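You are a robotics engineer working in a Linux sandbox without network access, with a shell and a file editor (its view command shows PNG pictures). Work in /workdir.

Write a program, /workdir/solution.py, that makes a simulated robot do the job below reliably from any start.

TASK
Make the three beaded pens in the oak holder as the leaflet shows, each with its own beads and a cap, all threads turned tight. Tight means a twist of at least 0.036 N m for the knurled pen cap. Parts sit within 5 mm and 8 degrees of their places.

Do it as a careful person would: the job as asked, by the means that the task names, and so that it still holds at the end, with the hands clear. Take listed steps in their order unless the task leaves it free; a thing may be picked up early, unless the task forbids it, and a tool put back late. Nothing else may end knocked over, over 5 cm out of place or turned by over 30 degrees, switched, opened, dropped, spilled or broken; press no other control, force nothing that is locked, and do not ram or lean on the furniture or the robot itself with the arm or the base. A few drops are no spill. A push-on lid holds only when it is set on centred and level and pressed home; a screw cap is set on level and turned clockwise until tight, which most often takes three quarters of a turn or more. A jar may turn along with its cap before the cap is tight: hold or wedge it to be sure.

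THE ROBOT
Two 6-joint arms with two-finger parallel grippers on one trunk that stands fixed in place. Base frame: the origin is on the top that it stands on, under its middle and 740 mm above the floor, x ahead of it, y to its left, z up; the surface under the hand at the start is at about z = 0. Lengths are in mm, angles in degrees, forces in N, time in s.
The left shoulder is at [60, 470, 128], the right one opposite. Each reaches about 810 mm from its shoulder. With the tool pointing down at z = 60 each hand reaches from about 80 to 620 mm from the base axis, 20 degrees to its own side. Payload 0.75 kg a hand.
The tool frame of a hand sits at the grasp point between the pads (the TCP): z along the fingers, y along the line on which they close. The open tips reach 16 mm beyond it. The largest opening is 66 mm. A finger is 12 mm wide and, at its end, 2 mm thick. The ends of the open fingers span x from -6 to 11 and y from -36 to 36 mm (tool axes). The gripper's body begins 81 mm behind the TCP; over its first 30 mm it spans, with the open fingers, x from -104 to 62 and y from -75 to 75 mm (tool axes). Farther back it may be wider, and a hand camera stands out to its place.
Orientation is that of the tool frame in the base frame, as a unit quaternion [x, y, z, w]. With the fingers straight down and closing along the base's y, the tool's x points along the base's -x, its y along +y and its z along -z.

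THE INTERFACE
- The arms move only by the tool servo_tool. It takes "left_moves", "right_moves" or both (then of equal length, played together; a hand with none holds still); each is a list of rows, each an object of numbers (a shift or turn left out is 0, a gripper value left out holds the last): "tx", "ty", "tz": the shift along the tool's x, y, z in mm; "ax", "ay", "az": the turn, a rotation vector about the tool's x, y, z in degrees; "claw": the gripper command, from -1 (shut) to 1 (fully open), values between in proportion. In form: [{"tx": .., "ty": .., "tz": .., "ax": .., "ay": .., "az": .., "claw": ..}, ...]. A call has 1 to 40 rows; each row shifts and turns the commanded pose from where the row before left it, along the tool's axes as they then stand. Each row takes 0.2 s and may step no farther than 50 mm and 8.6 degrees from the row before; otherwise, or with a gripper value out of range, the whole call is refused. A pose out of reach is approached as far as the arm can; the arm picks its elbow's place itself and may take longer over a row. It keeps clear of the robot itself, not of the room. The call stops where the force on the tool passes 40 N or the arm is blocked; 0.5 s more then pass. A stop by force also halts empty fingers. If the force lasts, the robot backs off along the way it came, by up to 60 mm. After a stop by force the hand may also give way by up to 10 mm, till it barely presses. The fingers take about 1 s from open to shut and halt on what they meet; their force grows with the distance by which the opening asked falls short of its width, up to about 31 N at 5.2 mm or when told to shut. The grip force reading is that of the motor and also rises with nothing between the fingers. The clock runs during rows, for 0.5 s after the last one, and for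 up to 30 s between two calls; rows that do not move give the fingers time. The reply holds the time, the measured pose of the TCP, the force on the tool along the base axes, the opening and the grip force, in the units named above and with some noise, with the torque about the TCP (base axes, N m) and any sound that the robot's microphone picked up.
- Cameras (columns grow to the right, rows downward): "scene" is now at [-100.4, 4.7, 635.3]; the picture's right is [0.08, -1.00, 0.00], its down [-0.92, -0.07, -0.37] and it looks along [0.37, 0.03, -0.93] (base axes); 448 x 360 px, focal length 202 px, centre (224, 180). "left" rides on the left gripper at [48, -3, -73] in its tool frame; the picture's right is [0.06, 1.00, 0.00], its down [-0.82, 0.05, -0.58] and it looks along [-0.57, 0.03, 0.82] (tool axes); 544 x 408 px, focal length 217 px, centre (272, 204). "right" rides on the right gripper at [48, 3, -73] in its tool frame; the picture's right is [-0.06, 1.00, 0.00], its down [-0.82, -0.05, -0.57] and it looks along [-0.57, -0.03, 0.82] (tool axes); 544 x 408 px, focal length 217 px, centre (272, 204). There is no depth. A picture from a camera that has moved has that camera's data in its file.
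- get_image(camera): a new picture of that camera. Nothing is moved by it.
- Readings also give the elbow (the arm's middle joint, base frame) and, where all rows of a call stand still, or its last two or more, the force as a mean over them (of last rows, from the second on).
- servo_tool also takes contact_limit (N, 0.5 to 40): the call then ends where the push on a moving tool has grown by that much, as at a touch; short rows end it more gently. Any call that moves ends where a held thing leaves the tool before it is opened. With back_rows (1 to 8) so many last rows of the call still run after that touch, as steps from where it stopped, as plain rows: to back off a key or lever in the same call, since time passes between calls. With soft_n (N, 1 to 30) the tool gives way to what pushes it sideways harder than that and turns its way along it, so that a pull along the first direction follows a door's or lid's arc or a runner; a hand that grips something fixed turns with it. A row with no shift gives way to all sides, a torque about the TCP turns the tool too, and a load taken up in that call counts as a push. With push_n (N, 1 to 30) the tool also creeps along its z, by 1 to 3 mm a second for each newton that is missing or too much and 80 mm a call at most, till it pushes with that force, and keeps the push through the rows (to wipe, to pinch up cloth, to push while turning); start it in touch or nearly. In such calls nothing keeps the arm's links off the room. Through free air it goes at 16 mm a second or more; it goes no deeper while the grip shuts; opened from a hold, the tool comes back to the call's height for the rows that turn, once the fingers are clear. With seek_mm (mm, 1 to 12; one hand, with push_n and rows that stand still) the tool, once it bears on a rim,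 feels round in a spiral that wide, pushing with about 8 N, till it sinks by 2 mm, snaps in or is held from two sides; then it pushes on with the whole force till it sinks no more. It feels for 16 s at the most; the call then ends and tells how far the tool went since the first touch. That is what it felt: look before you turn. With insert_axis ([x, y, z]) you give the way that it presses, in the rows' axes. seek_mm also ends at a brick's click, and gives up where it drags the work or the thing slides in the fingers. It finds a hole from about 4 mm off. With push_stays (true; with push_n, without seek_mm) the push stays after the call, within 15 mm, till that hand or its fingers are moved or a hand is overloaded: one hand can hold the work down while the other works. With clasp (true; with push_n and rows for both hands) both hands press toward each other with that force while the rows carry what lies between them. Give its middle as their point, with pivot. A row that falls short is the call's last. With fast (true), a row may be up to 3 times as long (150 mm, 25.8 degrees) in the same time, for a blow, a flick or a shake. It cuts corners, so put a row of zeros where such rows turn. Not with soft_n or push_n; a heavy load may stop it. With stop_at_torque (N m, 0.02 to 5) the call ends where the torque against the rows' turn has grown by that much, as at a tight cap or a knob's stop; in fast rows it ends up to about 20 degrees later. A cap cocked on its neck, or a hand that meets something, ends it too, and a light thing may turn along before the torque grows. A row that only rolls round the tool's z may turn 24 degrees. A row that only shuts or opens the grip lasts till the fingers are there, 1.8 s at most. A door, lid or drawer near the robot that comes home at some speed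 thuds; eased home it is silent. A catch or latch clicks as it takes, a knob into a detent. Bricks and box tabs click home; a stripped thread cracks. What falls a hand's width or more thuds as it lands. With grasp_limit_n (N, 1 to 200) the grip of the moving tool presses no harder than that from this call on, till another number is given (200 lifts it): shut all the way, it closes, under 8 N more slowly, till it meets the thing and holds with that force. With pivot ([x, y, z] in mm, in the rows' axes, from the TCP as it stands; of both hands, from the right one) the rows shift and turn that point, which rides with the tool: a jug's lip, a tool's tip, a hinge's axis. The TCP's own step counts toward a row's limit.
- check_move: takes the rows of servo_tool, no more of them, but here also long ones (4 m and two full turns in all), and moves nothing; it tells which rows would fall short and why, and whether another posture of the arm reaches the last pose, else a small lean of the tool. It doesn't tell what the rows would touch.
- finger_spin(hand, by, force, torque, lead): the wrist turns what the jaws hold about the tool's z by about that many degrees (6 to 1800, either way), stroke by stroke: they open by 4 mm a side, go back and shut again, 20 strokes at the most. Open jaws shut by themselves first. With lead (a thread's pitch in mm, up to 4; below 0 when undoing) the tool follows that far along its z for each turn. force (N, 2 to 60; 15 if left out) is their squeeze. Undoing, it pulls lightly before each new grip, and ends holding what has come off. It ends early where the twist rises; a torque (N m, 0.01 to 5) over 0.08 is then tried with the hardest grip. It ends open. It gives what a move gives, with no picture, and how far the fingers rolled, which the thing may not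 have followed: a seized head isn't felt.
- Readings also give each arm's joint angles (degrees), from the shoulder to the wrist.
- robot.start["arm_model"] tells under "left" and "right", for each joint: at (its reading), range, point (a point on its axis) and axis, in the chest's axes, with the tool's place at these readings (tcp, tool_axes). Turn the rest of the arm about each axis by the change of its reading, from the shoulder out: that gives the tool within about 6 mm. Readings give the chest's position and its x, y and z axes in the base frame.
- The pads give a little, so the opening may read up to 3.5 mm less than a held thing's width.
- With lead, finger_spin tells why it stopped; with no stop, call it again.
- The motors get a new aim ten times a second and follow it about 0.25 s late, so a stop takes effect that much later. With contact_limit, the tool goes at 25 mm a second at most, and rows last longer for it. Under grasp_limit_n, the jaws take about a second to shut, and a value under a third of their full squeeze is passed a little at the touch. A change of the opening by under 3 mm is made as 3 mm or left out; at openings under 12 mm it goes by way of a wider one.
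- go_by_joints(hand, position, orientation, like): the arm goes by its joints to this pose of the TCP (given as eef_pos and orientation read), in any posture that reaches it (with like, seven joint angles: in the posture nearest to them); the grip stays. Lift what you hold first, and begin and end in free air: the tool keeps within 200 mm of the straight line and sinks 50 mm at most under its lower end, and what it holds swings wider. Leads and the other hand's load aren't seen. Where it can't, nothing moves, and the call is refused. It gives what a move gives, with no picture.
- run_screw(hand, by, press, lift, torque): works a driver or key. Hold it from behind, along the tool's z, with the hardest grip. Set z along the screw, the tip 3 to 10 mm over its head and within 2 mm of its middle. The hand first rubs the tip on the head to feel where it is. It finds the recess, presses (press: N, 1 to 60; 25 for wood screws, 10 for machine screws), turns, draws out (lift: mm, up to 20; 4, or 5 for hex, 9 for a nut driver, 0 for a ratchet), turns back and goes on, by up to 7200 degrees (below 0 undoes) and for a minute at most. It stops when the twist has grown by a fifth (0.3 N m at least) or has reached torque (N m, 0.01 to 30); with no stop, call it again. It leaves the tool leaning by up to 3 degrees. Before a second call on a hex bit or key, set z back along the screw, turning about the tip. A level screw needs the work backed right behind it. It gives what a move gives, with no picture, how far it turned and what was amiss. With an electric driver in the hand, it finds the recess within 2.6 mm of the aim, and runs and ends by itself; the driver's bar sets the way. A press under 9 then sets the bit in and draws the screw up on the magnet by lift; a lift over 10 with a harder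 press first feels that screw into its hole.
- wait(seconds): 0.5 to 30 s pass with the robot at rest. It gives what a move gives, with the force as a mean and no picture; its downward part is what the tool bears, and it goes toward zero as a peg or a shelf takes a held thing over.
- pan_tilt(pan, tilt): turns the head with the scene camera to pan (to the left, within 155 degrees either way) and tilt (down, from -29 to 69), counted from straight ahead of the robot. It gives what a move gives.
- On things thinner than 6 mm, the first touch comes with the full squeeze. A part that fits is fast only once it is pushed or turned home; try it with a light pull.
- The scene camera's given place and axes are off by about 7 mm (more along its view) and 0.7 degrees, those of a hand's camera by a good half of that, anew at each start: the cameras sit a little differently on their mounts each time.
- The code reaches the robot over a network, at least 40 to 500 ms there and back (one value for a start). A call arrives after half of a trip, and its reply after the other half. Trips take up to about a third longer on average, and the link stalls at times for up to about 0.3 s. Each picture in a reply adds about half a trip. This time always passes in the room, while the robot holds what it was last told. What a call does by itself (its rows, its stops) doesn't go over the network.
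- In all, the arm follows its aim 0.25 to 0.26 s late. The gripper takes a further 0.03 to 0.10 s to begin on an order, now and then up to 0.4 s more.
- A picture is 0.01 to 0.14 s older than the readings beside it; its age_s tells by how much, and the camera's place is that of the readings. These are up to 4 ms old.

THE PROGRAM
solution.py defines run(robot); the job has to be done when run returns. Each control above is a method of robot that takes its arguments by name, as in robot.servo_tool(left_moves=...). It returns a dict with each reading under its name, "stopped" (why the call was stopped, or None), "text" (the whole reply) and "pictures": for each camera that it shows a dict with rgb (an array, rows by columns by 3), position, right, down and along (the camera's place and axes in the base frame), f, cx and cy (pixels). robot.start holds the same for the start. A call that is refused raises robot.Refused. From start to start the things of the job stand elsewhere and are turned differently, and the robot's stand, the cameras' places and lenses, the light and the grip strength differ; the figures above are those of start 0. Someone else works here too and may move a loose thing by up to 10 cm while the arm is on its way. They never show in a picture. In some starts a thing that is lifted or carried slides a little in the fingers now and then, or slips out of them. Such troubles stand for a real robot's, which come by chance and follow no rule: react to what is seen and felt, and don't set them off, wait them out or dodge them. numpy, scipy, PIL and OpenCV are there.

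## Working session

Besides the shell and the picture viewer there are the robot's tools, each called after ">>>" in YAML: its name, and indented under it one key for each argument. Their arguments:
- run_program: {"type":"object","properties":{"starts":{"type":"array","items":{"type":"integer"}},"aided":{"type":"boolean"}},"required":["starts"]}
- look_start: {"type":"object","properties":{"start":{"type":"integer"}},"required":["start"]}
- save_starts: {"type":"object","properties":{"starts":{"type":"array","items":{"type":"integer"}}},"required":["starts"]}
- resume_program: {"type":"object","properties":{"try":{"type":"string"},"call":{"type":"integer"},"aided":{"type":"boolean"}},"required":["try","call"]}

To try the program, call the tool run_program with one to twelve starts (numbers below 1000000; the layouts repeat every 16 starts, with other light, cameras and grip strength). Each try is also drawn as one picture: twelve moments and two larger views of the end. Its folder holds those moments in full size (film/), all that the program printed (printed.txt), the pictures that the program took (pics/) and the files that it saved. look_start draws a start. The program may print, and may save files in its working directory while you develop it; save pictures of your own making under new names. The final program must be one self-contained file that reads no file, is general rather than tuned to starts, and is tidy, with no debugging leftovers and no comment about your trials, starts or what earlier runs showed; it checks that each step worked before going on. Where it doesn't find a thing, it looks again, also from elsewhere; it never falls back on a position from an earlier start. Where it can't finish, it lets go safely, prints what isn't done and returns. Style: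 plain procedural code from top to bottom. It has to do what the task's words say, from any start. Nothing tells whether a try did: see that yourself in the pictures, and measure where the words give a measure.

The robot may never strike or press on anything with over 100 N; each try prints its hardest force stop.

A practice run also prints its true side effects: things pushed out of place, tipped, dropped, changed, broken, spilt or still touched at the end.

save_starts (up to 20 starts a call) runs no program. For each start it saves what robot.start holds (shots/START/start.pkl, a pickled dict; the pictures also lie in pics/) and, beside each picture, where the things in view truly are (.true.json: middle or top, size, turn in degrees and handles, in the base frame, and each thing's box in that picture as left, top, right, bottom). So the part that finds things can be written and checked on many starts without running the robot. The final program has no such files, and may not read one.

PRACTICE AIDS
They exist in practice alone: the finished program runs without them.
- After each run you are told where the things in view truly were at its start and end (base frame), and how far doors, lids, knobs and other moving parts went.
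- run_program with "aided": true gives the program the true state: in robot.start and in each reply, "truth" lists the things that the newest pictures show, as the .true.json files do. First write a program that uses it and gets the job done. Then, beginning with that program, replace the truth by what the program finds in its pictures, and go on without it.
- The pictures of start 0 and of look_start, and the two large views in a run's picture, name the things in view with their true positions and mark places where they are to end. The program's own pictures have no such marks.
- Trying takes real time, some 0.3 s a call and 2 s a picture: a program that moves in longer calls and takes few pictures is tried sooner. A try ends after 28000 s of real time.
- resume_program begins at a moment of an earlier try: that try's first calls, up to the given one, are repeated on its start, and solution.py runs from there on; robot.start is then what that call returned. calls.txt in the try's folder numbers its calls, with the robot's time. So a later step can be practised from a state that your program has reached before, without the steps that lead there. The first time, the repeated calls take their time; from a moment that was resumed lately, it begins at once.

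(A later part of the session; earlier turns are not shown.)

```bash
cd /workdir && cat src/c_see.py
```

```text
# ---------------------------------------------------------------- pictures

def mount(side):
    """Nominal place and axes (right, down, along) of a hand's camera in the tool's frame."""
    axes = [[.059 * side, -.8168, -.5738], [.9983, .0484 * side, .034 * side], [0, -.575, .8182]]
    return np.array([47.75, -2.9 * side, -73.4]), Rotation.from_matrix(axes).as_matrix()


MOUNT = {hand: mount(SIDE[hand]) for hand in HANDS}
TIP_FAR, TIP_NEAR = np.array([-1.08, -.07, 15.1]), np.array([8.63, .38, 16.64])  # corners of a finger's end
EDGE_FAR, EDGE_NEAR = np.array([-.373, .106, -1]), np.array([.188, .476, -1])  # its edges from there on


def take(camera):
    """A new picture, with the camera's pose as the robot gives it."""
    reply = STATE['robot'].get_image(camera=camera)
    log_pic(camera, reply)  #DEV
    return as_view(camera, reply['pictures'][camera])


def as_view(camera, picture):
    axes = Rotation.from_matrix(np.transpose([picture['right'], picture['down'], picture['along']])).as_matrix()
    view = dict(image=picture['rgb'].astype(np.float32), place=np.array(picture['position'], float), axes=axes,
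                focus=picture['f'], centre=np.array([picture['cx'], picture['cy']]) - .5)
    if camera in HANDS:
        tool_axes = axes @ MOUNT[camera][1].T
        tool_place = view['place'] - STATE[camera]['eye_shift'] - tool_axes @ MOUNT[camera][0]
        view.update(hand=camera, joints=inverse(camera, tool_place, tool_axes), opening=opening(camera))
    return view


def placed(view):
    """The view with the pose that its camera truly had."""
    arm = STATE[view['hand']]
    place, axes = true_pose(view['hand'], view['joints'])
    return dict(view, tool=(place, axes), place=place + axes @ arm['eye'], axes=axes @ arm['eye_axes'])


def in_tool(view):
    """The view with its camera's pose in the tool's frame."""
    return dict(view, place=STATE[view['hand']]['eye'], axes=STATE[view['hand']]['eye_axes'])


def project(view, points):
    local = (points - view['place']) @ view['axes']
    return local[..., :2] / np.maximum(local[..., 2:], 1) * view['focus'] + view['centre']


def ray(view, pixels):
    flat = (np.asarray(pixels, float) - view['centre']) / view['focus']
    return unit(np.concatenate([flat, np.ones_like(flat[..., :1])], -1) @ view['axes'].T)


def at_height(view, pixels, height):
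    way = ray(view, pixels)
    return view['place'] + way * (height - view['place'][2]) / np.minimum(way[..., 2:], -.05)


def sample(image, pixels):
    """The picture's values at any array of pixels; zero outside."""
    flat = pixels.reshape(-1, 2).astype(np.float32)
    padded = np.zeros((-len(flat) % 1000 + len(flat), 2), np.float32)
    padded[:len(flat)] = flat
    values = cv2.remap(image, padded.reshape(-1, 1000, 2), None, cv2.INTER_LINEAR)
    return values.reshape(len(padded), -1)[:len(flat)].reshape(pixels.shape[:-1] + image.shape[2:])


def unhidden(view):
    """One where the picture is clear of the fingers and of its own border, else zero."""
    free = np.zeros(view['image'].shape[:2], np.float32)
    free[3:-3, 3:-3] = 1
    if 'hand' in view:
        knee = TIP_NEAR + 44 * EDGE_NEAR
        finger = np.array([TIP_FAR + 80 * EDGE_FAR, TIP_FAR, TIP_NEAR, knee, knee + [7, 45, -6], [-31, 90, -65]])
        for side in (-1, 1):
            corners = project(in_tool(view), (finger + [0, view['opening'] / 2, 0]) * [1, side, 1]).round().astype(np.int32)
            cv2.fillPoly(free, [corners], 0)
            cv2.polylines(free, [corners], True, 0, 5)
    return free


def whitest(images):
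    """The colour that the white table has in these pictures."""
    pixels = np.concatenate([image[::4, ::4].reshape(-1, 3) for image in images])
    pixels = pixels[pixels.max(1) < 252]
    return np.median(pixels[pixels.min(1) > np.percentile(pixels.min(1), 75)], 0)


def look(hand):
    """A new picture of a calibrated hand camera, in which white is one."""
    view = placed(take(hand))
    return dict(view, image=view['image'] / STATE[hand]['white'], free=unhidden(view))


def look_at(hand, target, axes, spot, width=None):
    """A picture with the target at a given spot of the tool's frame."""
    travel(hand, viewpoint(hand, target, axes, spot), width)
    return look(hand)


def edge(start, end, inside, count):
    """Points along a straight edge, with its direction and a point on the inner side."""
    start, end = np.array(start, float), np.array(end, float)
    points = start + np.linspace(.06, .94, count)[:, None] * (end - start)
    return np.stack([points, np.tile(unit(end - start), (count, 1)), np.tile(inside, (count, 1))])


def find_edges(view, values, edges, reach):
    """Where the values fall off outward near a model's edges: model points, pixels found and their normals."""
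    points, ways, insides = edges
    pixels = project(view, points)
    along = unit(project(view, points + ways / 10) - pixels)
    normals = along[:, ::-1] * [1, -1]
    normals *= np.sign(((pixels - project(view, insides)) * normals).sum(1))[:, None]
    steps = np.arange(-reach - 1.5, reach + 1.6, .5)
    lines = pixels[:, None] + steps[:, None] * normals[:, None]
    profile = np.mean([sample(values, lines + k * along[:, None]) for k in (-.7, 0, .7)], 0)
    fall, steps = profile[:, :-4] - profile[:, 4:], steps[2:-2]
    best = np.argmax(fall[:, 1:-1] * np.exp(-.5 * (steps[1:-1] / reach) ** 2), 1) + 1
    before, peak, after = (fall[np.arange(len(best)), best + k] for k in (-1, 0, 1))
    shift = steps[best] + np.clip((before - after) / np.minimum(before - 2 * peak + after, -1e-6), -2, 2) / 4
    found = pixels + shift[:, None] * normals
    good = (peak > .15) & (sample(view['free'], pixels) > .99) & (sample(view['free'], found) > .99)
    return points[good], found[good], normals[good]


def misfit(view, points, found, normals):
    return ((project(view, points) - found) * normals).sum(1)


# ---------------------------------------------------------------- the holder

HALF_LENGTH, HALF_WIDTH, HOLDER_TOP, PITCH, HOLE = 95, 35, 45, 60, 6.7
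STRIPE_END, STRIPE_FRONT, STRIPE_BACK = 80, -31, -25


def tints(view):
    """How much each pixel looks like the holder's wood, its red stripe and its dark holes."""
    red, green, blue = view['image'].transpose(2, 0, 1)
    return [(red - blue) / .35, (red - 2 * green + blue) / .5, -red / .4]


def from_holder(view, holder):
    """The view with its camera's pose in the frame of a holder at (x, y, yaw)."""
    back = rot_z(-holder[2])
    return dict(view, place=back @ (view['place'] - [holder[0], holder[1], 0]), axes=back @ view['axes'])


def holder_edges(eye):
    """The holder's outline as seen from a place in its own frame, the edges of its stripe and those of its holes."""
    corners = np.array([[-1, -1], [1, -1], [1, 1], [-1, 1]]) * [HALF_LENGTH, HALF_WIDTH]
    facing = [(eye[:2] - corner) @ level(90 * k - 90)[:2] > 0 for k, corner in enumerate(corners)]
    wood, middle = [], [0, 0, HOLDER_TOP / 2]
    for k, corner in enumerate(corners):
        height = 0 if facing[k] else HOLDER_TOP
        wood.append(edge([*corner, height], [*corners[k - 3], height], middle, 8 if k % 2 else 16))
        if facing[k] != facing[k - 1]:
            wood.append(edge([*corner, 0], [*corner, HOLDER_TOP], middle, 5))
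    middle = [0, (STRIPE_FRONT + STRIPE_BACK) / 2, HOLDER_TOP]
    stripe = [edge([-STRIPE_END, y, HOLDER_TOP], [STRIPE_END, y, HOLDER_TOP], middle, 12) for y in (STRIPE_FRONT, STRIPE_BACK)]
    stripe += [edge([x, middle[1] - 1, HOLDER_TOP], [x, middle[1] + 1, HOLDER_TOP], middle, 2) for x in (-STRIPE_END, STRIPE_END)]
    ring = np.array([level(angle) for angle in range(0, 360, 30)])
    holes = [np.stack([[x, 0, HOLDER_TOP] + HOLE * ring, np.cross(UP, ring), [x, 0, HOLDER_TOP] + 0 * ring]) for x in (-PITCH, 0, PITCH)]
    return [np.concatenate(edges, 1) for edges in (wood, stripe, holes)]


def spot_holder(view, near, span, yaws):
    """The rough pose (x, y, yaw) of the holder within span of a place, and how well it matches."""
    steps = np.arange(-span - 120, span + 121, 3)
    ground = grid(near[0] + steps, near[1] + steps, [0]).reshape(len(steps), len(steps), 3)
    red, green, blue = cv2.blur(view['image'], (3, 3)).transpose(2, 0, 1)
    wood = np.clip(((red - blue) / (red + blue + .1) - .16) / .08, -1, 1) * view['free']
    wood = np.minimum(*(sample(wood, project(view, ground + height * UP)) for height in (4, HOLDER_TOP - 2)))
    patch, fits = grid(np.arange(-120, 121, 3), np.arange(-120, 121, 3), [0]), []
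    for yaw in yaws:
        beyond = (np.abs(patch @ rot_z(yaw))[:, :2] - [HALF_LENGTH, HALF_WIDTH]).max(1).reshape(81, 81)
        template = (np.where(beyond < 0, 1, -1. * (beyond < 14)) / (beyond < 0).sum()).astype(np.float32)
        scores = cv2.matchTemplate(wood, template, cv2.TM_CCORR)
        row, column = np.unravel_index(scores.argmax(), scores.shape)
        fits.append((scores.max(), *ground[row + 40, column + 40, :2], yaw))
    score, *holder = max(fits)
    return np.array(holder), score


def stripe_side(views, holder):
    """The holder's pose, turned by half a turn if its stripe is on the other side."""
    def redness(pose):
        band = grid(np.arange(-60, 61, 5), np.arange(-36, -19), [HOLDER_TOP])
        return sum(sample(tints(view)[1] * view['free'], project(from_holder(view, pose), band)).reshape(25, -1).max(1).sum()
                   for view in views)
    return max((holder, holder + [0, 0, 180]), key=redness)


def match_holder(view, holder, reach):
    """The holder's edges that are found near where they should be: those of wood, stripe and holes."""
    local = from_holder(view, holder)
    return [find_edges(local, values, edges, reach) for values, edges in zip(tints(view), holder_edges(local['place']))]


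def fit_holder(views, holder):
    """The holder's pose near a given one that fits the pictures best, and how many edges per picture agree with it."""
    def misfits(trial, matches):
        return np.concatenate([(trial - holder) / 3] + [misfit(from_holder(view, trial), *found) + spread for view, match in zip(views, matches)
                                                         for found, spread in zip(match, STATE[view['hand']]['spread'])])
    fitted = holder
    for reach in (8, 4, 2):
        matches = [match_holder(view, fitted, reach)[:1 if reach > 6 else 2] for view in views]
        fitted = least_squares(misfits, fitted, args=(matches,), loss='soft_l1', f_scale=reach / 5).x
    return fitted, (np.abs(misfits(fitted, matches)) < 1.5).sum() / len(views)


def note_holder(holder):
    STATE['holder'] = holder
    block('holder', holder, HOLDER_TOP, 2, (HALF_LENGTH, HALF_WIDTH), holder[2])
    for colour in STATE['done']:
        block(colour + ' pen', socket(colour), 154, 11)


def socket(colour):
    """The place on the table under the holder's hole for a pen."""
    x, y, yaw = STATE['holder']
    return np.array([x, y, 0]) + PITCH * (list(DESIGN).index(colour) - 1) * level(yaw)


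def find_holder(hand):
    """Measure the holder anew from where all of it is in view, until two measurements agree."""
    spot, last = np.array([0, 0, 185]), STATE['holder']
    tag('holder')  #DEV
    for attempt in range(4):
        target = np.array([*last[:2], 20])
        options = [(10 * abs(level(yaw - last[2])[0]) + abs(lean - 10) / 4, grip_axes(yaw, lean)) for yaw in YAWS for lean in (-5, 10, 25)]
        view = look_at(hand, target, choose(hand, target, [spot], options, opening(hand)), spot)
        holder, agreeing = fit_holder([view], spot_holder(view, last, 130, last[2] + np.arange(-60, 61, 5))[0])
        out('find holder', holder - last, agreeing)  #DEV
        if agreeing > 45:
            note_holder(holder)
            if norm(holder - last) < 2.5:
                return
            last = holder
    raise Trouble('the holder was not found')


# ---------------------------------------------------------------- calibration

def finger_edges(width):
    one = np.concatenate([edge(TIP_FAR, TIP_NEAR, TIP_FAR + 10 * EDGE_NEAR, 8)[:, 1:-1],
                          edge(TIP_FAR, TIP_FAR + 50 * EDGE_FAR, TIP_NEAR + 20 * EDGE_NEAR, 20),
                          edge(TIP_NEAR, TIP_NEAR + 40 * EDGE_NEAR, TIP_FAR + 20 * EDGE_FAR, 20)], 1)
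    one[::2, :, 1] += width / 2
    return np.concatenate([one, one * [1, -1, 1]], 1)


def set_errors(hand, errors):
    """Take on errors of the joints' zeros, of the shoulder's place, and of the camera's place and axes."""
    STATE[hand].update(zero=errors[:6], shift=errors[6:9], eye=MOUNT[hand][0] + errors[9:12],
                       eye_axes=turn(errors[12:15]) @ MOUNT[hand][1], spread=errors[15:18])


def match_fingers(views):
    """Find the camera's place from the fingers, the only thing that stays dark in all its pictures."""
    hand = views[0]['hand']
    dark = -np.percentile([view['image'].mean(2) for view in views], 85, axis=0).astype(np.float32) / .8
    view = dict(views[0], free=np.pad(np.ones(np.subtract(dark.shape, 12), np.float32), 6))
    edges = finger_edges(view['opening'])
    for reach in (24, 16, 10, 6, 3, 2):
        found = find_edges(in_tool(view), dark, edges, reach)
        fit = least_squares(lambda eye: np.r_[misfit(dict(in_tool(view), place=eye), *found), (eye - MOUNT[hand][0]) / 10],
                            STATE[hand]['eye'], loss='soft_l1', f_scale=reach / 8)
        STATE[hand]['eye'] = fit.x
    return found


def adjust(views, holder):
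    """Fit the errors of both arms and the holder's pose to pictures of the holder. Returns the pose and the misfit."""
    fingers, unknowns = {}, np.r_[np.zeros(36), holder]
    for k, hand in enumerate(HANDS):
        set_errors(hand, np.zeros(18))
        own = [view for view in views if view['hand'] == hand]
        STATE[hand]['white'] = whitest([view['image'] for view in own])
        for view in own:
            view['image'] = view['image'] / STATE[hand]['white']
        fingers[hand] = own[0], match_fingers(own)
        unknowns[18 * k + 9:18 * k + 12] = STATE[hand]['eye'] - MOUNT[hand][0]
        for view in own:
            view['free'] = unhidden(view)
    likely = np.r_[np.tile([2.5] * 6 + [2, 2, .7] + [10] * 3 + [.4] * 3 + [1] * 3, 2), 30, 30, 10]
    start = np.r_[np.zeros(36), holder]

    def misfits(unknowns, matches, noise):
        for k, hand in enumerate(HANDS):
            set_errors(hand, unknowns[18 * k:18 * k + 18])
        parts = [(unknowns - start) / likely * 2] + [misfit(in_tool(view), *found) / .4 for view, found in fingers.values()]
        for view, match in zip(views, matches):
            local = from_holder(placed(view), unknowns[36:])
            parts += [(misfit(local, *found) + spread) / noise for found, spread in zip(match, STATE[view['hand']]['spread'])]
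        return np.concatenate(parts)

    corners = grid([-60, -60, 60, 60], [-20, 20], [HOLDER_TOP / 2])
    matches = []
    for view in map(placed, views):
        rough = spot_holder(view, holder, 75, holder[2] + np.arange(-16, 17, 4))[0]
        matches.append([(corners, project(from_holder(view, rough), corners), np.repeat(np.tile(np.eye(2), (2, 1)), 2, 0))])
    for reach in (24, 12, 6, 3, 2):
        if reach < 24:
            matches = [match_holder(placed(view), unknowns[36:], reach)[:1 if reach > 6 else 3] for view in views]
        unknowns = least_squares(misfits, unknowns, args=(matches, reach / 5), loss='soft_l1', x_scale=likely, max_nfev=12).x
        rest = misfits(unknowns, matches, 1)
        if reach == 12:
            unknowns[36:] = start[36:] = stripe_side([placed(view) for view in views], unknowns[36:])
    return unknowns[36:], np.percentile(np.abs(rest), 80), len(rest) / len(views)


def calibration_postures(hand, target, count):
    """Postures, as unlike each other as may be, from which the hand's camera sees the target."""
    options = []
    for yaw, lean, distance in grid(np.arange(0, 360, 20), [-35, -15, 10, 30], [150, 200]):
        q = viewpoint(hand, target, grip_axes(yaw, lean), [10, 0, distance])
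        if leeway(q) > 4 and clearances(hand, [q], 66).min() > 12:
            options.append(q)
    options = np.array(options)
    scaled = options / (options.std(0) + 5)
    chosen = [int(options[:, 5].argmin())]
    while len(chosen) < count:
        chosen.append(int(norm(scaled[:, None] - scaled[chosen]).min(1).argmax()))
    return sorted(options[chosen], key=lambda q: q[5] + q[3] / 2)


def overview():
    """A picture of the whole table from the head."""
    STATE['reply'] = STATE['robot'].pan_tilt(pan=0., tilt=58.)
    view = take('scene')
    return dict(view, image=view['image'] / whitest([view['image']]), free=unhidden(view))


def note_clutter(scene):
    """Keep clear of any large coloured thing on the table but the holder."""
    image = scene['image']
    ground = at_height(scene, grid(np.arange(image.shape[0]), np.arange(image.shape[1]))[:, ::-1], 15).reshape(image.shape)
    coloured = (np.ptp(image, axis=2) > .3 * image.max(2) + .03) & (np.abs(ground[..., :2] - [270, 0]) < [230, 700]).all(2)
    labels, count = ndimage.label(ndimage.binary_opening(ndimage.binary_closing(coloured), iterations=3))
    for label in range(1, count + 1):
        place, size, yaw = cv2.minAreaRect(ground[labels == label][:, :2].astype(np.float32))
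        if min(size) > 50 and norm(place - STATE['holder'][:2]) > 90:
            block('clutter %d' % label, place, 95, 20, np.divide(size, 2) - 20, yaw)


def calibrate():
    """Measure the holder, and with it how far the arms and their cameras are from what they read."""
    block('head pole', [0, 0], 700, 65)
    block('the unknown', [300, 0], 150, 900)
    for hand in HANDS:
        block(hand + ' shoulder', SHOULDER[hand], 190, 102)
        park(hand, 66)
    for attempt in range(3):
        scene = overview()
        holder, score = spot_holder(scene, [330, 0], 210, np.arange(0, 180, 5))
        out('scene holder', holder, score, tshow('holder'))  #DEV
        views = []
        for hand in HANDS:
            for q in calibration_postures(hand, np.array([*holder[:2], 30]), 9):
                travel(hand, q)
                views.append(take(hand))
            park(hand)
        holder, rest, count = adjust(views, holder)
        out('adjust', holder, rest, count, *[STATE[h][k] for h in HANDS for k in ('zero', 'shift', 'eye', 'spread')])  #DEV
        if rest < .8 and count > 50:
            note_holder(holder)
            note_clutter(scene)
            return
    raise Trouble('the holder could not be measured')
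```

```bash
cd /workdir && cat src/d_parts.py src/e_survey.py
```

```text
# ---------------------------------------------------------------- beads and caps

LEAN = 29  # of a hand whose camera is straight above what it holds
HELD = np.array([3., 0, 10])  # where the middle of a bead or cap is held, in the tool's frame
HUES = dict(purple=271, pink=331, red=1, orange=23, brown=22, yellow=49, green=121, blue=226, teal=172)
SHAPES = dict(purple='round', pink='round', black='round', brown='round', white='cube', yellow='cube', blue='cube',
              orange='faceted', red='faceted', green='faceted', cap='cap')
FIELD = grid(np.arange(-20, 560, 1.25), np.arange(-600, 600, 1.25), [12]).reshape(464, 960, 3)


def rings(profile, count, turned=0):
    """Corners of a body with count sides, from the (radius, height) pairs of its profile."""
    return np.array([radius * level(turned + angle) + height * UP
                     for radius, height in profile for angle in np.arange(count) * 360 / count])


CORNERS = dict(round=rings([(np.sqrt(81 - z * z), z) for z in (-8, -6, -3, 0, 3, 6, 8)], 20),
               cube=np.concatenate([grid(*np.roll([[-8, 8], [-7, 7], [-7, 7]], k, 0)) for k in range(3)]),
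               faceted=rings([(6.5, -8), (10, -3.7), (10, 3.7), (6.5, 8)], 6, 30),
               cap=rings([(7, -8), (7, 2), (6.2, 4), (4.7, 6), (2, 7.7)], 20))
LYING = rot_y(90)
RESTING = dict(round=[np.eye(3)],
               cube=[rot_z(yaw) for yaw in range(0, 90, 9)],
               faceted=[rot_z(yaw) for yaw in range(0, 60, 10)] + [rot_z(yaw) @ LYING for yaw in range(0, 180, 10)],
               cap=[np.eye(3)] + [rot_z(yaw) @ LYING for yaw in range(0, 360, 12)])


def ramp(values, low, high):
    return np.clip((values - low) / (high - low), 0, 1)


def likeness(colours, kind):
    """How well colours fit a kind of part, from zero to one."""
    flat = cv2.cvtColor(colours.reshape(-1, 1, 3).astype(np.float32), cv2.COLOR_RGB2HSV)
    hue, saturation, value = np.moveaxis(flat.reshape(colours.shape), -1, 0)
    if kind not in HUES:
        bright = dict(white=ramp(value, .3, .5), cap=ramp(value, .12, .3), black=ramp(value, .36, .24))[kind]
        return bright * ramp(saturation * value, .2, .1)
    strong = dict(orange=ramp(saturation, .6, .7), brown=ramp(saturation, .7, .62) * ramp(value, .75, .62)).get(kind, 1)
    return ramp(np.abs(wrap(hue - HUES[kind])), 24 if kind in ('green', 'blue', 'purple', 'teal') else 15, 7) * ramp(saturation, .22, .36) * strong


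def changes(image, blur):
    """How fast the colours change from pixel to pixel, as a tensor: xx, xy and yy."""
    soft = cv2.GaussianBlur(np.log(image + .12), (0, 0), blur)
    dx, dy = (cv2.Sobel(soft, cv2.CV_32F, *order) / 8 for order in ((1, 0), (0, 1)))
    return np.dstack([(dx * dx).mean(2), (dx * dy).mean(2), (dy * dy).mean(2)])


def edge_strength(tensor, normal):
    """By how much the colours change faster along a normal than across it."""
    x, y = normal[..., 0], normal[..., 1]
    along = tensor[..., 0] * x * x + 2 * tensor[..., 1] * x * y + tensor[..., 2] * y * y
    across = tensor[..., 0] + tensor[..., 2] - along
    return np.maximum(np.sqrt(np.abs(along)) - np.sqrt(np.abs(across)) / 2, 0)


def disc(inner, outer):
    """A kernel that takes the mean over a ring of the table's map."""
    radius = norm(grid(np.arange(-14, 15), np.arange(-14, 15))).reshape(29, 29) * 1.25
    kernel = ((radius >= inner) & (radius <= outer)).astype(np.float32)
    return kernel / kernel.sum()


def chart(views, field):
    """Maps of how much each place of the field looks like each kind of part, and like bare felt."""
    counts = np.zeros(field.shape[:2], np.float32)
    maps = {kind: counts.copy() for kind in (*SHAPES, 'felt')}
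    for view in views:
        seen = norm(field - view['place']) < 1.45 * view['place'][2]
        area = ndimage.find_objects(seen.astype(int))[0]
        pixels = project(view, field[area])
        flat, free = sample(view['image'], pixels), sample(view['free'], pixels)
        tensor, sides = changes(flat, .7), []
        for angle in np.arange(16) * 22.5:
            normal = level(angle)[:2].astype(np.float32)
            strength = edge_strength(tensor, normal)
            shifts = [np.c_[np.eye(2), -normal * radius / 1.25] for radius in (6.8, 8, 9.2, 10.5)]
            sides.append(np.max([cv2.warpAffine(strength, shift, free.shape[::-1]) for shift in shifts], 0))
        outlined = np.sort(sides, 0)[:8].mean(0)
        weight = (ndimage.minimum_filter(free, 17, mode='constant') > .99) * seen[area]
        counts[area] += weight
        maps['felt'][area] += cv2.filter2D(ramp(flat.max(2), .65, .55) * ramp(np.ptp(flat, axis=2), .15, .1), -1, disc(0, 17)) ** 4 * weight
        for kind in SHAPES:
            like = likeness(flat, kind)
            score = cv2.filter2D(like, -1, disc(2.5, 6.5))
            if kind in HUES:
                score = score - 2 * cv2.filter2D(like, -1, disc(14, 17))
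            else:
                score = score ** 3 * np.sqrt(outlined / .1).clip(0, 1.3)
            maps[kind][area] += cv2.dilate(score.clip(0), np.ones((3, 3))) * weight
    return {kind: cv2.GaussianBlur(maps[kind] / (counts + .25), (0, 0), 1.5) for kind in maps}


def silhouette(view, corners, centre):
    """Pixels round a convex body, counted from that of its centre, and the outward normals there."""
    hull = cv2.convexHull((project(view, centre + corners) - project(view, centre)).astype(np.float32))[:, 0]
    sides = np.roll(hull, -1, 0) - hull
    ends = np.cumsum(norm(sides))
    marks = (np.arange(36) + .5) / 36 * ends[-1]
    k = np.searchsorted(ends, marks)
    return hull[k] + sides[k] * (1 - (ends[k] - marks) / norm(sides[k]))[:, None], unit(sides[k, ::-1] * [1, -1])


def upright(kind):
    return [axes for axes in RESTING[SHAPES[kind]] if axes[2, 2] > .9]


def fit_part(views, kind, near, span, heights, turns=None):
    """The pose near a place in which a part's outline and colour fit the pictures best."""
    layers = [np.dstack([changes(view['image'], .9), view['free']]) for view in views]
    likes = [likeness(view['image'], kind) for view in views]
    corners = CORNERS[SHAPES[kind]]

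    def best_of(centres, turns):
        fits = []
        for axes in turns:
            clear, colour, shown = np.zeros((3, len(centres)))
            for view, layer, like in zip(views, layers, likes):
                rim, normals = silhouette(view, corners @ axes.T, centres.mean(0))
                middles = project(view, centres)[:, None]
                values = sample(layer, middles + rim)
                clear += (np.sqrt(edge_strength(values, normals).clip(0, .16) / .1) * values[..., 3]).sum(1)
                shown += values[..., 3].sum(1)
                colour += sample(like, middles + .7 * rim[::2]).mean(1) / len(views)
            clear /= np.maximum(shown, 20 * len(views))
            k = np.argmax(clear + colour)
            fits.append(dict(kind=kind, centre=centres[k], axes=axes, clear=clear[k], colour=colour[k]))
        return max(fits, key=lambda fit: fit['clear'] + fit['colour'])

    steps = np.arange(-span, span + .1, 1)
    part = best_of(grid(near[0] + steps, near[1] + steps, heights), turns or RESTING[SHAPES[kind]])
    for step in (.5, .2, .1):
        steps = np.arange(-2, 3) * step
        part = best_of(part['centre'] + grid(steps, steps, 2 * steps if len(heights) > 1 else [0]),
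                       [rot_z(6 * yaw) @ part['axes'] for yaw in steps])
    return part


def fits(part):
    return part['clear'] > .62 and part['colour'] > .75


def find_hole(views, centre, ends):
    """Of the directions in which a bead's hole may end, the one at which a dark spot shows best, and its contrast."""
    across = unit(np.cross(ends, [.8, .6, .013]))
    ring = np.stack([across * c + np.cross(ends, across) * s for c, s, _ in map(level, range(0, 360, 45))], 1)
    total, weights = np.zeros((2, len(ends)))
    for view in views:
        value, toward = view['image'].max(2), unit(view['place'] - centre)
        facing = ends @ toward
        outer = ends * np.sign(facing)[:, None]
        inside = sample(value, project(view, centre + 7.3 * outer[:, None] + 1.1 * ring)).mean(1)
        around = np.percentile(sample(value, project(view, centre + 7.6 * outer[:, None] + 3.9 * ring)), 25, axis=1)
        weight = ramp(np.abs(facing), .35, .7)
        total, weights = total + weight * (around - inside) / (around + .04), weights + weight
    contrast = total / np.maximum(weights, .7)
    return ends[contrast.argmax()], contrast.max()


# ---------------------------------------------------------------- finding things

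OUTLOOKS = np.array([[130, 170, 0], [250, 150, 0], [370, 150, 0], [485, 150, 0], [485, 380, 0], [370, 380, 0], [250, 380, 0], [150, 300, 0]])
PEN_GRIP, PEN_HALF = 82, 69  # the height of the middle of a pen in its block, and half its length
ROD_TIP, COLLAR = 143, 89  # heights on a pen in the holder


def nearer(place):
    return 'left' if place[1] > 0 else 'right'


def look_down(hand, target):
    """A picture of the table around a place, from high above."""
    options = [(8 * abs(level(yaw)[1]) + abs(lean - 12) / 3, grip_axes(yaw, lean)) for yaw in YAWS for lean in (-20, -5, 12, 30)]
    spot = np.array([8, 0, 205])
    return look_at(hand, target, choose(hand, target, [spot], options, 66, least=10), spot, 66)


def barrel_shows(views, colour, places):
    """How well the barrel of an upright pen shows at each of some places."""
    total, seen = np.zeros((2, len(places)))
    for view in views:
        toward = unit((view['place'] - places) * [1, 1, 0])[:, None]
        barrel, across = places[:, None] + 3 * toward + np.arange(-9, 10, 6)[:, None] * UP, 12 * np.cross(UP, toward)
        like, free = likeness(view['image'], colour), sample(view['free'], project(view, barrel))
        middle, left, right = (sample(like, project(view, barrel + side * across)) for side in (0, 1, -1))
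        total, seen = total + ((middle - left - right) * free).mean(1), seen + free.mean(1)
    return total / (seen + .3)


def peaks(scores, field, spacing, least):
    """The places of a field with the highest scores near them, the best first."""
    found = (scores == cv2.dilate(scores, np.ones((spacing, spacing)))) & (scores > least) & (field[..., 0] < 540)
    out('   peaks', [(round(float(s), 2), *p[:2].round().tolist()) for s, p in sorted(zip(scores[found], field[found]), key=lambda x: -x[0])[:5]])  #DEV
    return [place for place in field[found][np.argsort(-scores[found])[:8]] if gaps(place[None], SHOULDERS).min() > -2]


def note_pens(views):
    """Note where the pens may stand that are not yet in the holder, and the block that they stand in."""
    STATE['pens'], field = {}, FIELD[::2, ::2] + 48 * UP
    for colour in DESIGN:
        if colour not in STATE['done']:
            STATE['blocks'].pop(colour + ' pen', None)
            scores = barrel_shows(views, colour, field.reshape(-1, 3)).reshape(field.shape[:2])
            out('pen', colour)  #DEV
            STATE['pens'][colour] = [place * [1, 1, 0] for place in peaks(cv2.GaussianBlur(scores, (0, 0), 1), field, 21, .3)]
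            for place in STATE['pens'][colour][:1]:
                out('  ', err(colour + ' pen', place))  #DEV
                block(colour + ' pen', place, 151, 10)
    row = sorted((places[0] for places in STATE['pens'].values() if places), key=lambda place: place[1])
    if len(row) == len(DESIGN):
        block('pen block', (row[0] + row[-1]) / 2, 46, 5, (90, 15), heading(row[-1] - row[0]))


def note_part(place):
    """A loose part is noted smaller than it is, so that the hand keeps off it where it can."""
    block(('part', *place[:2]), place, place[2] + 3, 3)


def unnote_parts(place, reach):
    """Forget the loose parts near a place."""
    STATE['blocks'] = {name: box for name, box in STATE['blocks'].items() if name[0] != 'part' or norm(box[:2] - place[:2]) > reach}
    STATE['parts'] = {kind: [other for other in places if norm(other - place) > reach] for kind, places in STATE['parts'].items()}


def free_place(hand):
    """Where a part can be put on the felt, with room all round."""
    places, felt = STATE['felt'][:, :3] + 4 * UP, STATE['felt'][:, 3]
    return places[np.argmax(np.minimum(gaps(places * [1, 1, 0]).min(1), 60) + 100 * felt - norm(places - [310, 260 * SIDE[hand], 16]) / 6)]


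def note_parts(views):
    """Note the places where each kind of bead and the caps may lie, the likeliest first."""
    unnote_parts(UP, np.inf)
    solid = [name for name in STATE['blocks'] if name not in ('holder', 'pen block')]
    field = FIELD + HOLDER_TOP * UP * (gaps(FIELD.reshape(-1, 3), solid).min(1) < -2).reshape(*FIELD.shape[:2], 1)
    maps = chart(views, field)
    STATE.update(parts={}, felt=np.c_[FIELD[::4, ::4].reshape(-1, 3), maps.pop('felt')[::4, ::4].ravel()])
    for kind, scores in maps.items():
        out('found', kind)  #DEV
        STATE['parts'][kind] = peaks(scores, field, 17, .25)
    for kind, places in STATE['parts'].items():
        for place in places[:3 if kind in ('cap', 'brown') else 1]:
            note_part(place)


def survey():
    """Look over the whole table with both hands, and note what is where."""
    block('the unknown', [300, 0], 150, 900)
    tag('survey')  #DEV
    views = []
    for hand in HANDS:
        use(hand)
        for place in OUTLOOKS * [1, SIDE[hand], 0] + STATE['chance'].uniform(-20, 20, OUTLOOKS.shape) * [1, 1, 0]:
            try:
                views.append(look_down(hand, place))
            except NoWay:
                continue
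    del STATE['blocks']['the unknown']
    find_holder(use(nearer(STATE['holder'])))
    note_pens(views)
    note_parts(views)
```

```bash
cd /workdir && cat src/f_pick.py src/g_pens.py
```

```text
# ---------------------------------------------------------------- taking and putting down

WIDTHS = dict(round=16.8, cube=15.2, faceted=16.4, cap=12.9, pen=9.5)  # what the opening reads with each in the fingers
LOOK_ALIKE = dict(white='cap', cap='white')
ENDS = np.array([rot_z(yaw) @ rot_y(tilt)[:, 2] for tilt in range(0, 91, 5) for yaw in np.arange(0, 360, 300 / (tilt + .5))])


def spot_at(lean, rise, side=0., ahead=0.):
    """Where a thing is in the tool's frame before the hand has come down to it."""
    return HELD + grip_axes(0, lean).T @ [ahead, side, -rise]


def least_lean(hand, target, leans):
    """The first of some leans with which the hand gets a little beyond a target."""
    beyond = target + 20 * level(outward(hand, target))
    enough = [lean for lean in leans if sum(leeway(viewpoint(hand, beyond, grip_axes(yaw, lean), HELD)) > 4 for yaw in YAWS) > 2]
    return (enough + [leans[-1]])[0]


def rise(hand, height, width=None):
    """Go straight up by a height."""
    drive(hand, upward(hand, read_joints(hand), pose(hand)[0][2] + height), width)


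def check_grip(hand, shape):
    if abs(opening(hand) - WIDTHS[shape]) > 2.2:
        raise Trouble('the %s hand does not hold a %s part' % (hand, shape))


def grasp(hand, centre, axes, shape, height):
    """Come down from just above a thing, shut the fingers on it and lift it by a height."""
    goal = viewpoint(hand, centre, axes, HELD)
    arrive(hand, goal, viewpoint(hand, centre + 20 * UP, axes, HELD) - goal + [.6, 0, 0, 0, 0, 0], 1)
    set_jaws(hand, 0)
    out('grip', shape, opening(hand))  #DEV
    check_grip(hand, shape)
    STATE[hand].update(up=pose(hand)[1].T @ UP, origin=(centre, axes, height))
    rise(hand, height)
    check_grip(hand, shape)


def let_go(hand, height):
    """Open the fingers and go up."""
    set_jaws(hand, 32)
    STATE[hand].update(load=np.zeros((0, 3)), origin=None)
    rise(hand, height)


def put_down(hand, centre, axes, height):
    """Lower the held thing from a height to a place, and let go of it."""
    above, goal = (viewpoint(hand, centre + gap * UP, axes, HELD) for gap in (height, 1))
    travel(hand, above)
    arrive(hand, goal, above - goal, 3)
    let_go(hand, height)


def lying_hole(hand, part, views):
    """The direction of the hole of a bead that shows none from above, from pictures taken aslant."""
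    shape, first = SHAPES[part['kind']], heading(part['axes'][:, 1])
    spot, ends = spot_at(-25, 28), ENDS
    if shape != 'round':
        ends = np.array([level(first + yaw) for yaw in ((0, 90) if shape == 'cube' else range(0, 180, 5))])
    for facing in (first, first + 90):
        options = [(abs(wrap(2 * (yaw - facing))) / 6 + abs(lean + 25) / 2, grip_axes(yaw, lean)) for yaw in YAWS for lean in (-25, -15, -5)]
        views = views + [look_at(hand, part['centre'], choose(hand, part['centre'], [spot], options, 66), spot, 66)]
    part = fit_part(views, part['kind'], part['centre'], 2, part['centre'][2] + np.arange(-4, 5, 2))
    return part, *find_hole(views[-2:], part['centre'], ends)


def examine(hand, kind, near):
    """A close look at what may be a part: its pose with the direction that is to point up, or None."""
    spots = [spot_at(LEAN, 32, side) for side in (-30, 30, 0)]
    axes = choose(hand, near, spots, [(abs(lean - LEAN), grip_axes(yaw, lean)) for yaw in YAWS for lean in (LEAN, 10, -10)], 66)
    tag('top ' + kind)  #DEV
    views = [look_at(hand, near, axes, spot, 66) for spot in spots]
    part = fit_part(views, kind, near, 8, near[2] + np.array([-4, 0, 4]))
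    up, contrast = find_hole(views, part['centre'], ENDS[ENDS[:, 2] > .5])
    out('examine', kind, part['centre'], 'clear', part['clear'], 'colour', part['colour'], up, contrast, part['axes'][:, 2], err(kind, part['centre']))  #DEV
    if not fits(part):
        return None
    if kind in LOOK_ALIKE:
        rival = fit_part(views, LOOK_ALIKE[kind], near, 8, near[2] + np.array([-4, 0, 4]))
        out('rival', rival['clear'], rival['colour'])  #DEV
        if rival['clear'] > part['clear'] + .05:
            return None
    if kind == 'cap':
        up = part['axes'][:, 2]
    elif contrast > .3 and up[2] > (.94 if SHAPES[kind] == 'round' else .8):
        up = UP
        part = fit_part(views, kind, part['centre'], 1, part['centre'][2] + np.array([-1, 1]), upright(kind))
    elif contrast < .3:
        tag('side ' + kind)  #DEV
        part, up, contrast = lying_hole(hand, part, views)
        out('lying', part['centre'], part['clear'], up, contrast, err(kind, part['centre']))  #DEV
        if contrast < .15:
            return None
    return dict(part, centre=np.r_[part['centre'][:2], np.clip(part['centre'][2], 8, 16)], up=up, view=views[-1])


def crowding(part, yaw):
    """How much of the ground that the fingers sweep is taken by a board's rim or its pins."""
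    image = part['view']['image']
    swept = grid(np.arange(-7, 8), np.r_[-19:-11, 12:20], [-5]) @ rot_z(yaw).T + part['centre']
    pins = ramp(cv2.morphologyEx(image.max(2), cv2.MORPH_TOPHAT, np.ones((7, 7))), .1, .25)
    rim = ramp(np.ptp(image, axis=2), .1, .2) * (part['centre'][2] < 12)
    return min(sample(pins + rim, project(part['view'], swept)).mean() * 100, 8)


def grip_yaws(part):
    """The yaws of the hand with which the fingers get a good hold of a part."""
    shape, first = SHAPES[part['kind']], heading(part['axes'][:, 1])
    if shape in ('faceted', 'cap') and part['up'][2] < .5:
        return heading(part['up']) + np.arange(0, 360, 90 if shape == 'faceted' else 180)
    return first + np.arange(0, 360, dict(cube=90, faceted=60).get(shape, 10))


def pick(hand, part, grips):
    """Take a part with the best of some (drawback, yaw, lean) grips. Returns that grip."""
    centre = part['centre']
    unnote_parts(centre, 14)
    options = [(drawback + crowding(part, yaw), grip_axes(yaw, lean)) for drawback, yaw, lean in grips]
    axes = choose(hand, centre, [HELD, HELD + [-8, 0, 25]], options, 32)
    grip = next(grip for grip, option in zip(grips, options) if option[1] is axes)
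    tag('hover ' + part['kind'])  #DEV
    again = fit_part([look_at(hand, centre, axes, spot_at(grip[2], 25), 32)], part['kind'], centre, 3, [centre[2]], [part['axes']])
    out('hover', again['centre'] - centre, again['clear'], again['colour'], 'grip', np.array(grip))  #DEV
    grasp(hand, again['centre'], axes, SHAPES[part['kind']], 30)
    STATE[hand]['load'] = HELD + CORNERS['cube']
    return grip


def placing(hand, centre, lean):
    """Axes with which the hand can put a part down at a place."""
    return choose(hand, centre, [HELD, spot_at(lean, 30)], [(0, grip_axes(yaw, lean)) for yaw in YAWS], 32)


def stand_up(hand, part):
    """Take a lying part across its axis, and put it on the felt with the hand tipped over. Returns its new place."""
    up, place = part['up'], free_place(hand)
    tilt = np.degrees(np.arccos(up[2]))
    swings = {heading(-up): tilt, heading(up): 180 - tilt if tilt > 80 and part['kind'] != 'cap' else -tilt}
    after = {(yaw, lean): np.clip(lean - swing, -44, 38) for yaw, swing in swings.items() for lean in (38, 29, 10, -10, -30, -42)}
    rest = {(yaw, lean): abs(lean - after[yaw, lean] - swings[yaw]) for yaw, lean in after}
    try:
        _, yaw, lean = pick(hand, part, [(rest[grip] / 3 + abs(grip[1] - LEAN) / 10, *grip) for grip in rest if rest[grip] < 18])
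    except NoWay:
        return move_aside(hand, part)
    put_down(hand, place + UP, placing(hand, place, after[yaw, lean]), 30)
    return place


def move_aside(hand, part):
    """Bring a part, as it lies, to where the hand has more room. Returns its new place."""
    place = free_place(hand)
    _, _, lean = pick(hand, part, [(abs(lean - 10) / 10, yaw, lean) for yaw in grip_yaws(part) for lean in (29, 10, -10, -30)])
    put_down(hand, place, placing(hand, place, lean), 30)
    return place


def fetch(kind, target):
    """Take a bead or cap upright, in a grip with which it can be brought to a target. Returns the hand."""
    while STATE['parts'][kind]:
        near = STATE['parts'][kind].pop(0)
        hand = use(nearer(near))
        lean = least_lean(hand, target, (LEAN, 36, 42))
        for attempt in range(5):
            part = examine(hand, kind, near)
            if part is None:
                break
            if part['up'][2] < .99:
                near = stand_up(hand, part)
                continue
            try:
                pick(hand, part, [(0, yaw, lean) for yaw in grip_yaws(part)])
                return hand
            except NoWay:
                near = move_aside(hand, part)
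    raise Trouble('no %s part was found' % kind)


# ---------------------------------------------------------------- the pens

def rod_spots(lean):
    """Three spots of the tool's frame at which the camera sees a rod's tip past the fingers, from directions that cross."""
    eye = grip_axes(0, lean) @ (MOUNT['left'][0] - HELD)
    return [spot_at(lean, 24, 42 * level(way)[1], eye[0] + 42 * level(way)[0]) for way in (-55, 0, 55)]


def rod_views(hand, tip, axes, lean, width=None):
    return [look_at(hand, tip, axes, spot, width) for spot in rod_spots(lean)]


def find_rod(views, near, span, bare=20):
    """The place of a rod's tip near a given one, and how well it shows: as a bright disc, with two edges where it is bare."""
    layers = [np.dstack([changes(view['image'], .7), cv2.GaussianBlur(np.log(view['image'].min(2) + .2), (0, 0), .7)]) for view in views]
    ring, shaft = rings([(1, 0)], 12), -np.linspace(.2, 1, 9)[:, None] * bare * UP
    for step, count, heights in ((.4, span / .4, [-3, -1.5, 0, 1.5, 3]), (.1, 4, [-.8, -.4, 0, .4, .8])):
        steps = np.arange(-count, count + .1) * step
        tips = near + grid(steps, steps, heights)
        scores = np.zeros((3, len(tips)))
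        for view, layer in zip(views, layers):
            def around(offsets):
                return sample(layer, project(view, tips)[:, None] + project(view, near + offsets) - project(view, near))

            def strength(offsets, normals):
                return np.sqrt(edge_strength(around(offsets), unit(project(view, near + normals) - project(view, near))).clip(0, .16) / .1)

            across = unit(np.cross(UP, near - view['place']))
            scores[0] += np.sqrt(strength(shaft + 1.5 * across, across) * strength(shaft - 1.5 * across, across)).mean(1)
            scores[1] += strength(1.6 * ring, ring).mean(1)
            scores[2] += np.tanh(around(1.1 * ring)[..., 3].mean(1) - around(2.4 * ring)[..., 3].mean(1))
        best = scores.sum(0).argmax()
        near = tips[best]
    out('   rod terms', scores[:, best] / len(views))  #DEV
    return near, scores[:, best].sum() / len(views)


def fetch_pen(colour):
    """Draw a pen out of its block. Returns the hand and its lean."""
    name = colour + ' pen'
    while STATE['pens'][colour]:
        near = STATE['pens'][colour].pop(0)
        hand = use(nearer(near))
        lean = least_lean(hand, socket(colour) + 170 * UP, (12, 20, 29))
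        spots = [HELD] + [spot + spot_at(lean, PEN_HALF) - HELD for spot in rod_spots(lean)]
        axes = choose(hand, near + PEN_GRIP * UP, spots, [(0, grip_axes(yaw, lean)) for yaw in YAWS], 32, [name])
        tag('pen ' + colour)  #DEV
        views = rod_views(hand, near + (PEN_GRIP + PEN_HALF) * UP, axes, lean, 32)
        tip, score = find_rod(views, near + (PEN_GRIP + PEN_HALF) * UP, 7)
        centre = tip - PEN_HALF * UP
        out('look at pen', colour, tip - near, score, barrel_shows(views, colour, centre[None] - 22 * UP), err(name, centre))  #DEV
        if score > 1.2 and barrel_shows(views, colour, centre[None] - 22 * UP)[0] > .3:
            travel(hand, viewpoint(hand, centre, axes, spot_at(lean, 88)), 32)
            del STATE['blocks'][name]
            drive(hand, straight(hand, read_joints(hand), viewpoint(hand, centre, axes, spot_at(lean, 20)), 20))
            grasp(hand, centre, axes, 'pen', 60)
            STATE[hand]['load'] = HELD + np.linspace(-PEN_HALF, 30, 6)[:, None] * STATE[hand]['up']
            return hand, lean
    raise Trouble('the %s pen was not found' % colour)


def insert_pen(colour):
    """Bring a pen into its hole of the holder."""
    hand, lean = fetch_pen(colour)
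    find_holder(hand)
    lowest = (HOLDER_TOP + PEN_HALF - 24) * UP
    spots = [HELD, spot_at(lean, 50), spot_at(lean, 80)]
    STATE[hand]['load'], load = np.zeros((0, 3)), STATE[hand]['load']
    axes = choose(hand, socket(colour) + lowest, spots, [(0, grip_axes(yaw, lean)) for yaw in YAWS], 32)
    STATE[hand]['load'] = load
    tag('over ' + colour)  #DEV
    travel(hand, viewpoint(hand, socket(colour) + lowest, axes, spots[1]))
    look(hand)  #DEV
    check_grip(hand, 'pen')
    start, goal = (viewpoint(hand, socket(colour) + lowest, axes, spot_at(lean, height)) for height in (46, 32))
    arrive(hand, goal, start - goal + [.6, 0, 0, 0, 0, 0], 1)
    for height in (18, 0):
        goal = viewpoint(hand, socket(colour) + lowest, axes, spot_at(lean, height))
        drive(hand, straight(hand, read_joints(hand), goal, 6))
        out('insert', pose(hand)[0] - true_pose(hand, goal)[0])  #DEV
        if pose(hand)[0][2] > true_pose(hand, goal)[0][2] + 5:
            raise Trouble('the %s pen does not go into its hole' % colour)
    let_go(hand, 80)


def inspect(colour):
    """Pictures of the top of a pen in the holder."""
    hand, tip = use(STATE['busy'] or nearer(socket(colour))), socket(colour) + ROD_TIP * UP
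    return rod_views(hand, tip, choose(hand, tip, rod_spots(LEAN), [(0, grip_axes(yaw, LEAN)) for yaw in YAWS], 32), LEAN, 32)


def pen_is_in(colour):
    """Look whether a pen stands in its hole of the holder."""
    tag('pen in ' + colour)  #DEV
    tip, score = find_rod(inspect(colour), socket(colour) + ROD_TIP * UP, 7)
    out('PEN IN', colour, tip - socket(colour), score)  #DEV
    if score < 1.2:
        return False
    STATE['done'][colour] = []
    note_holder(STATE['holder'])
    return True
```

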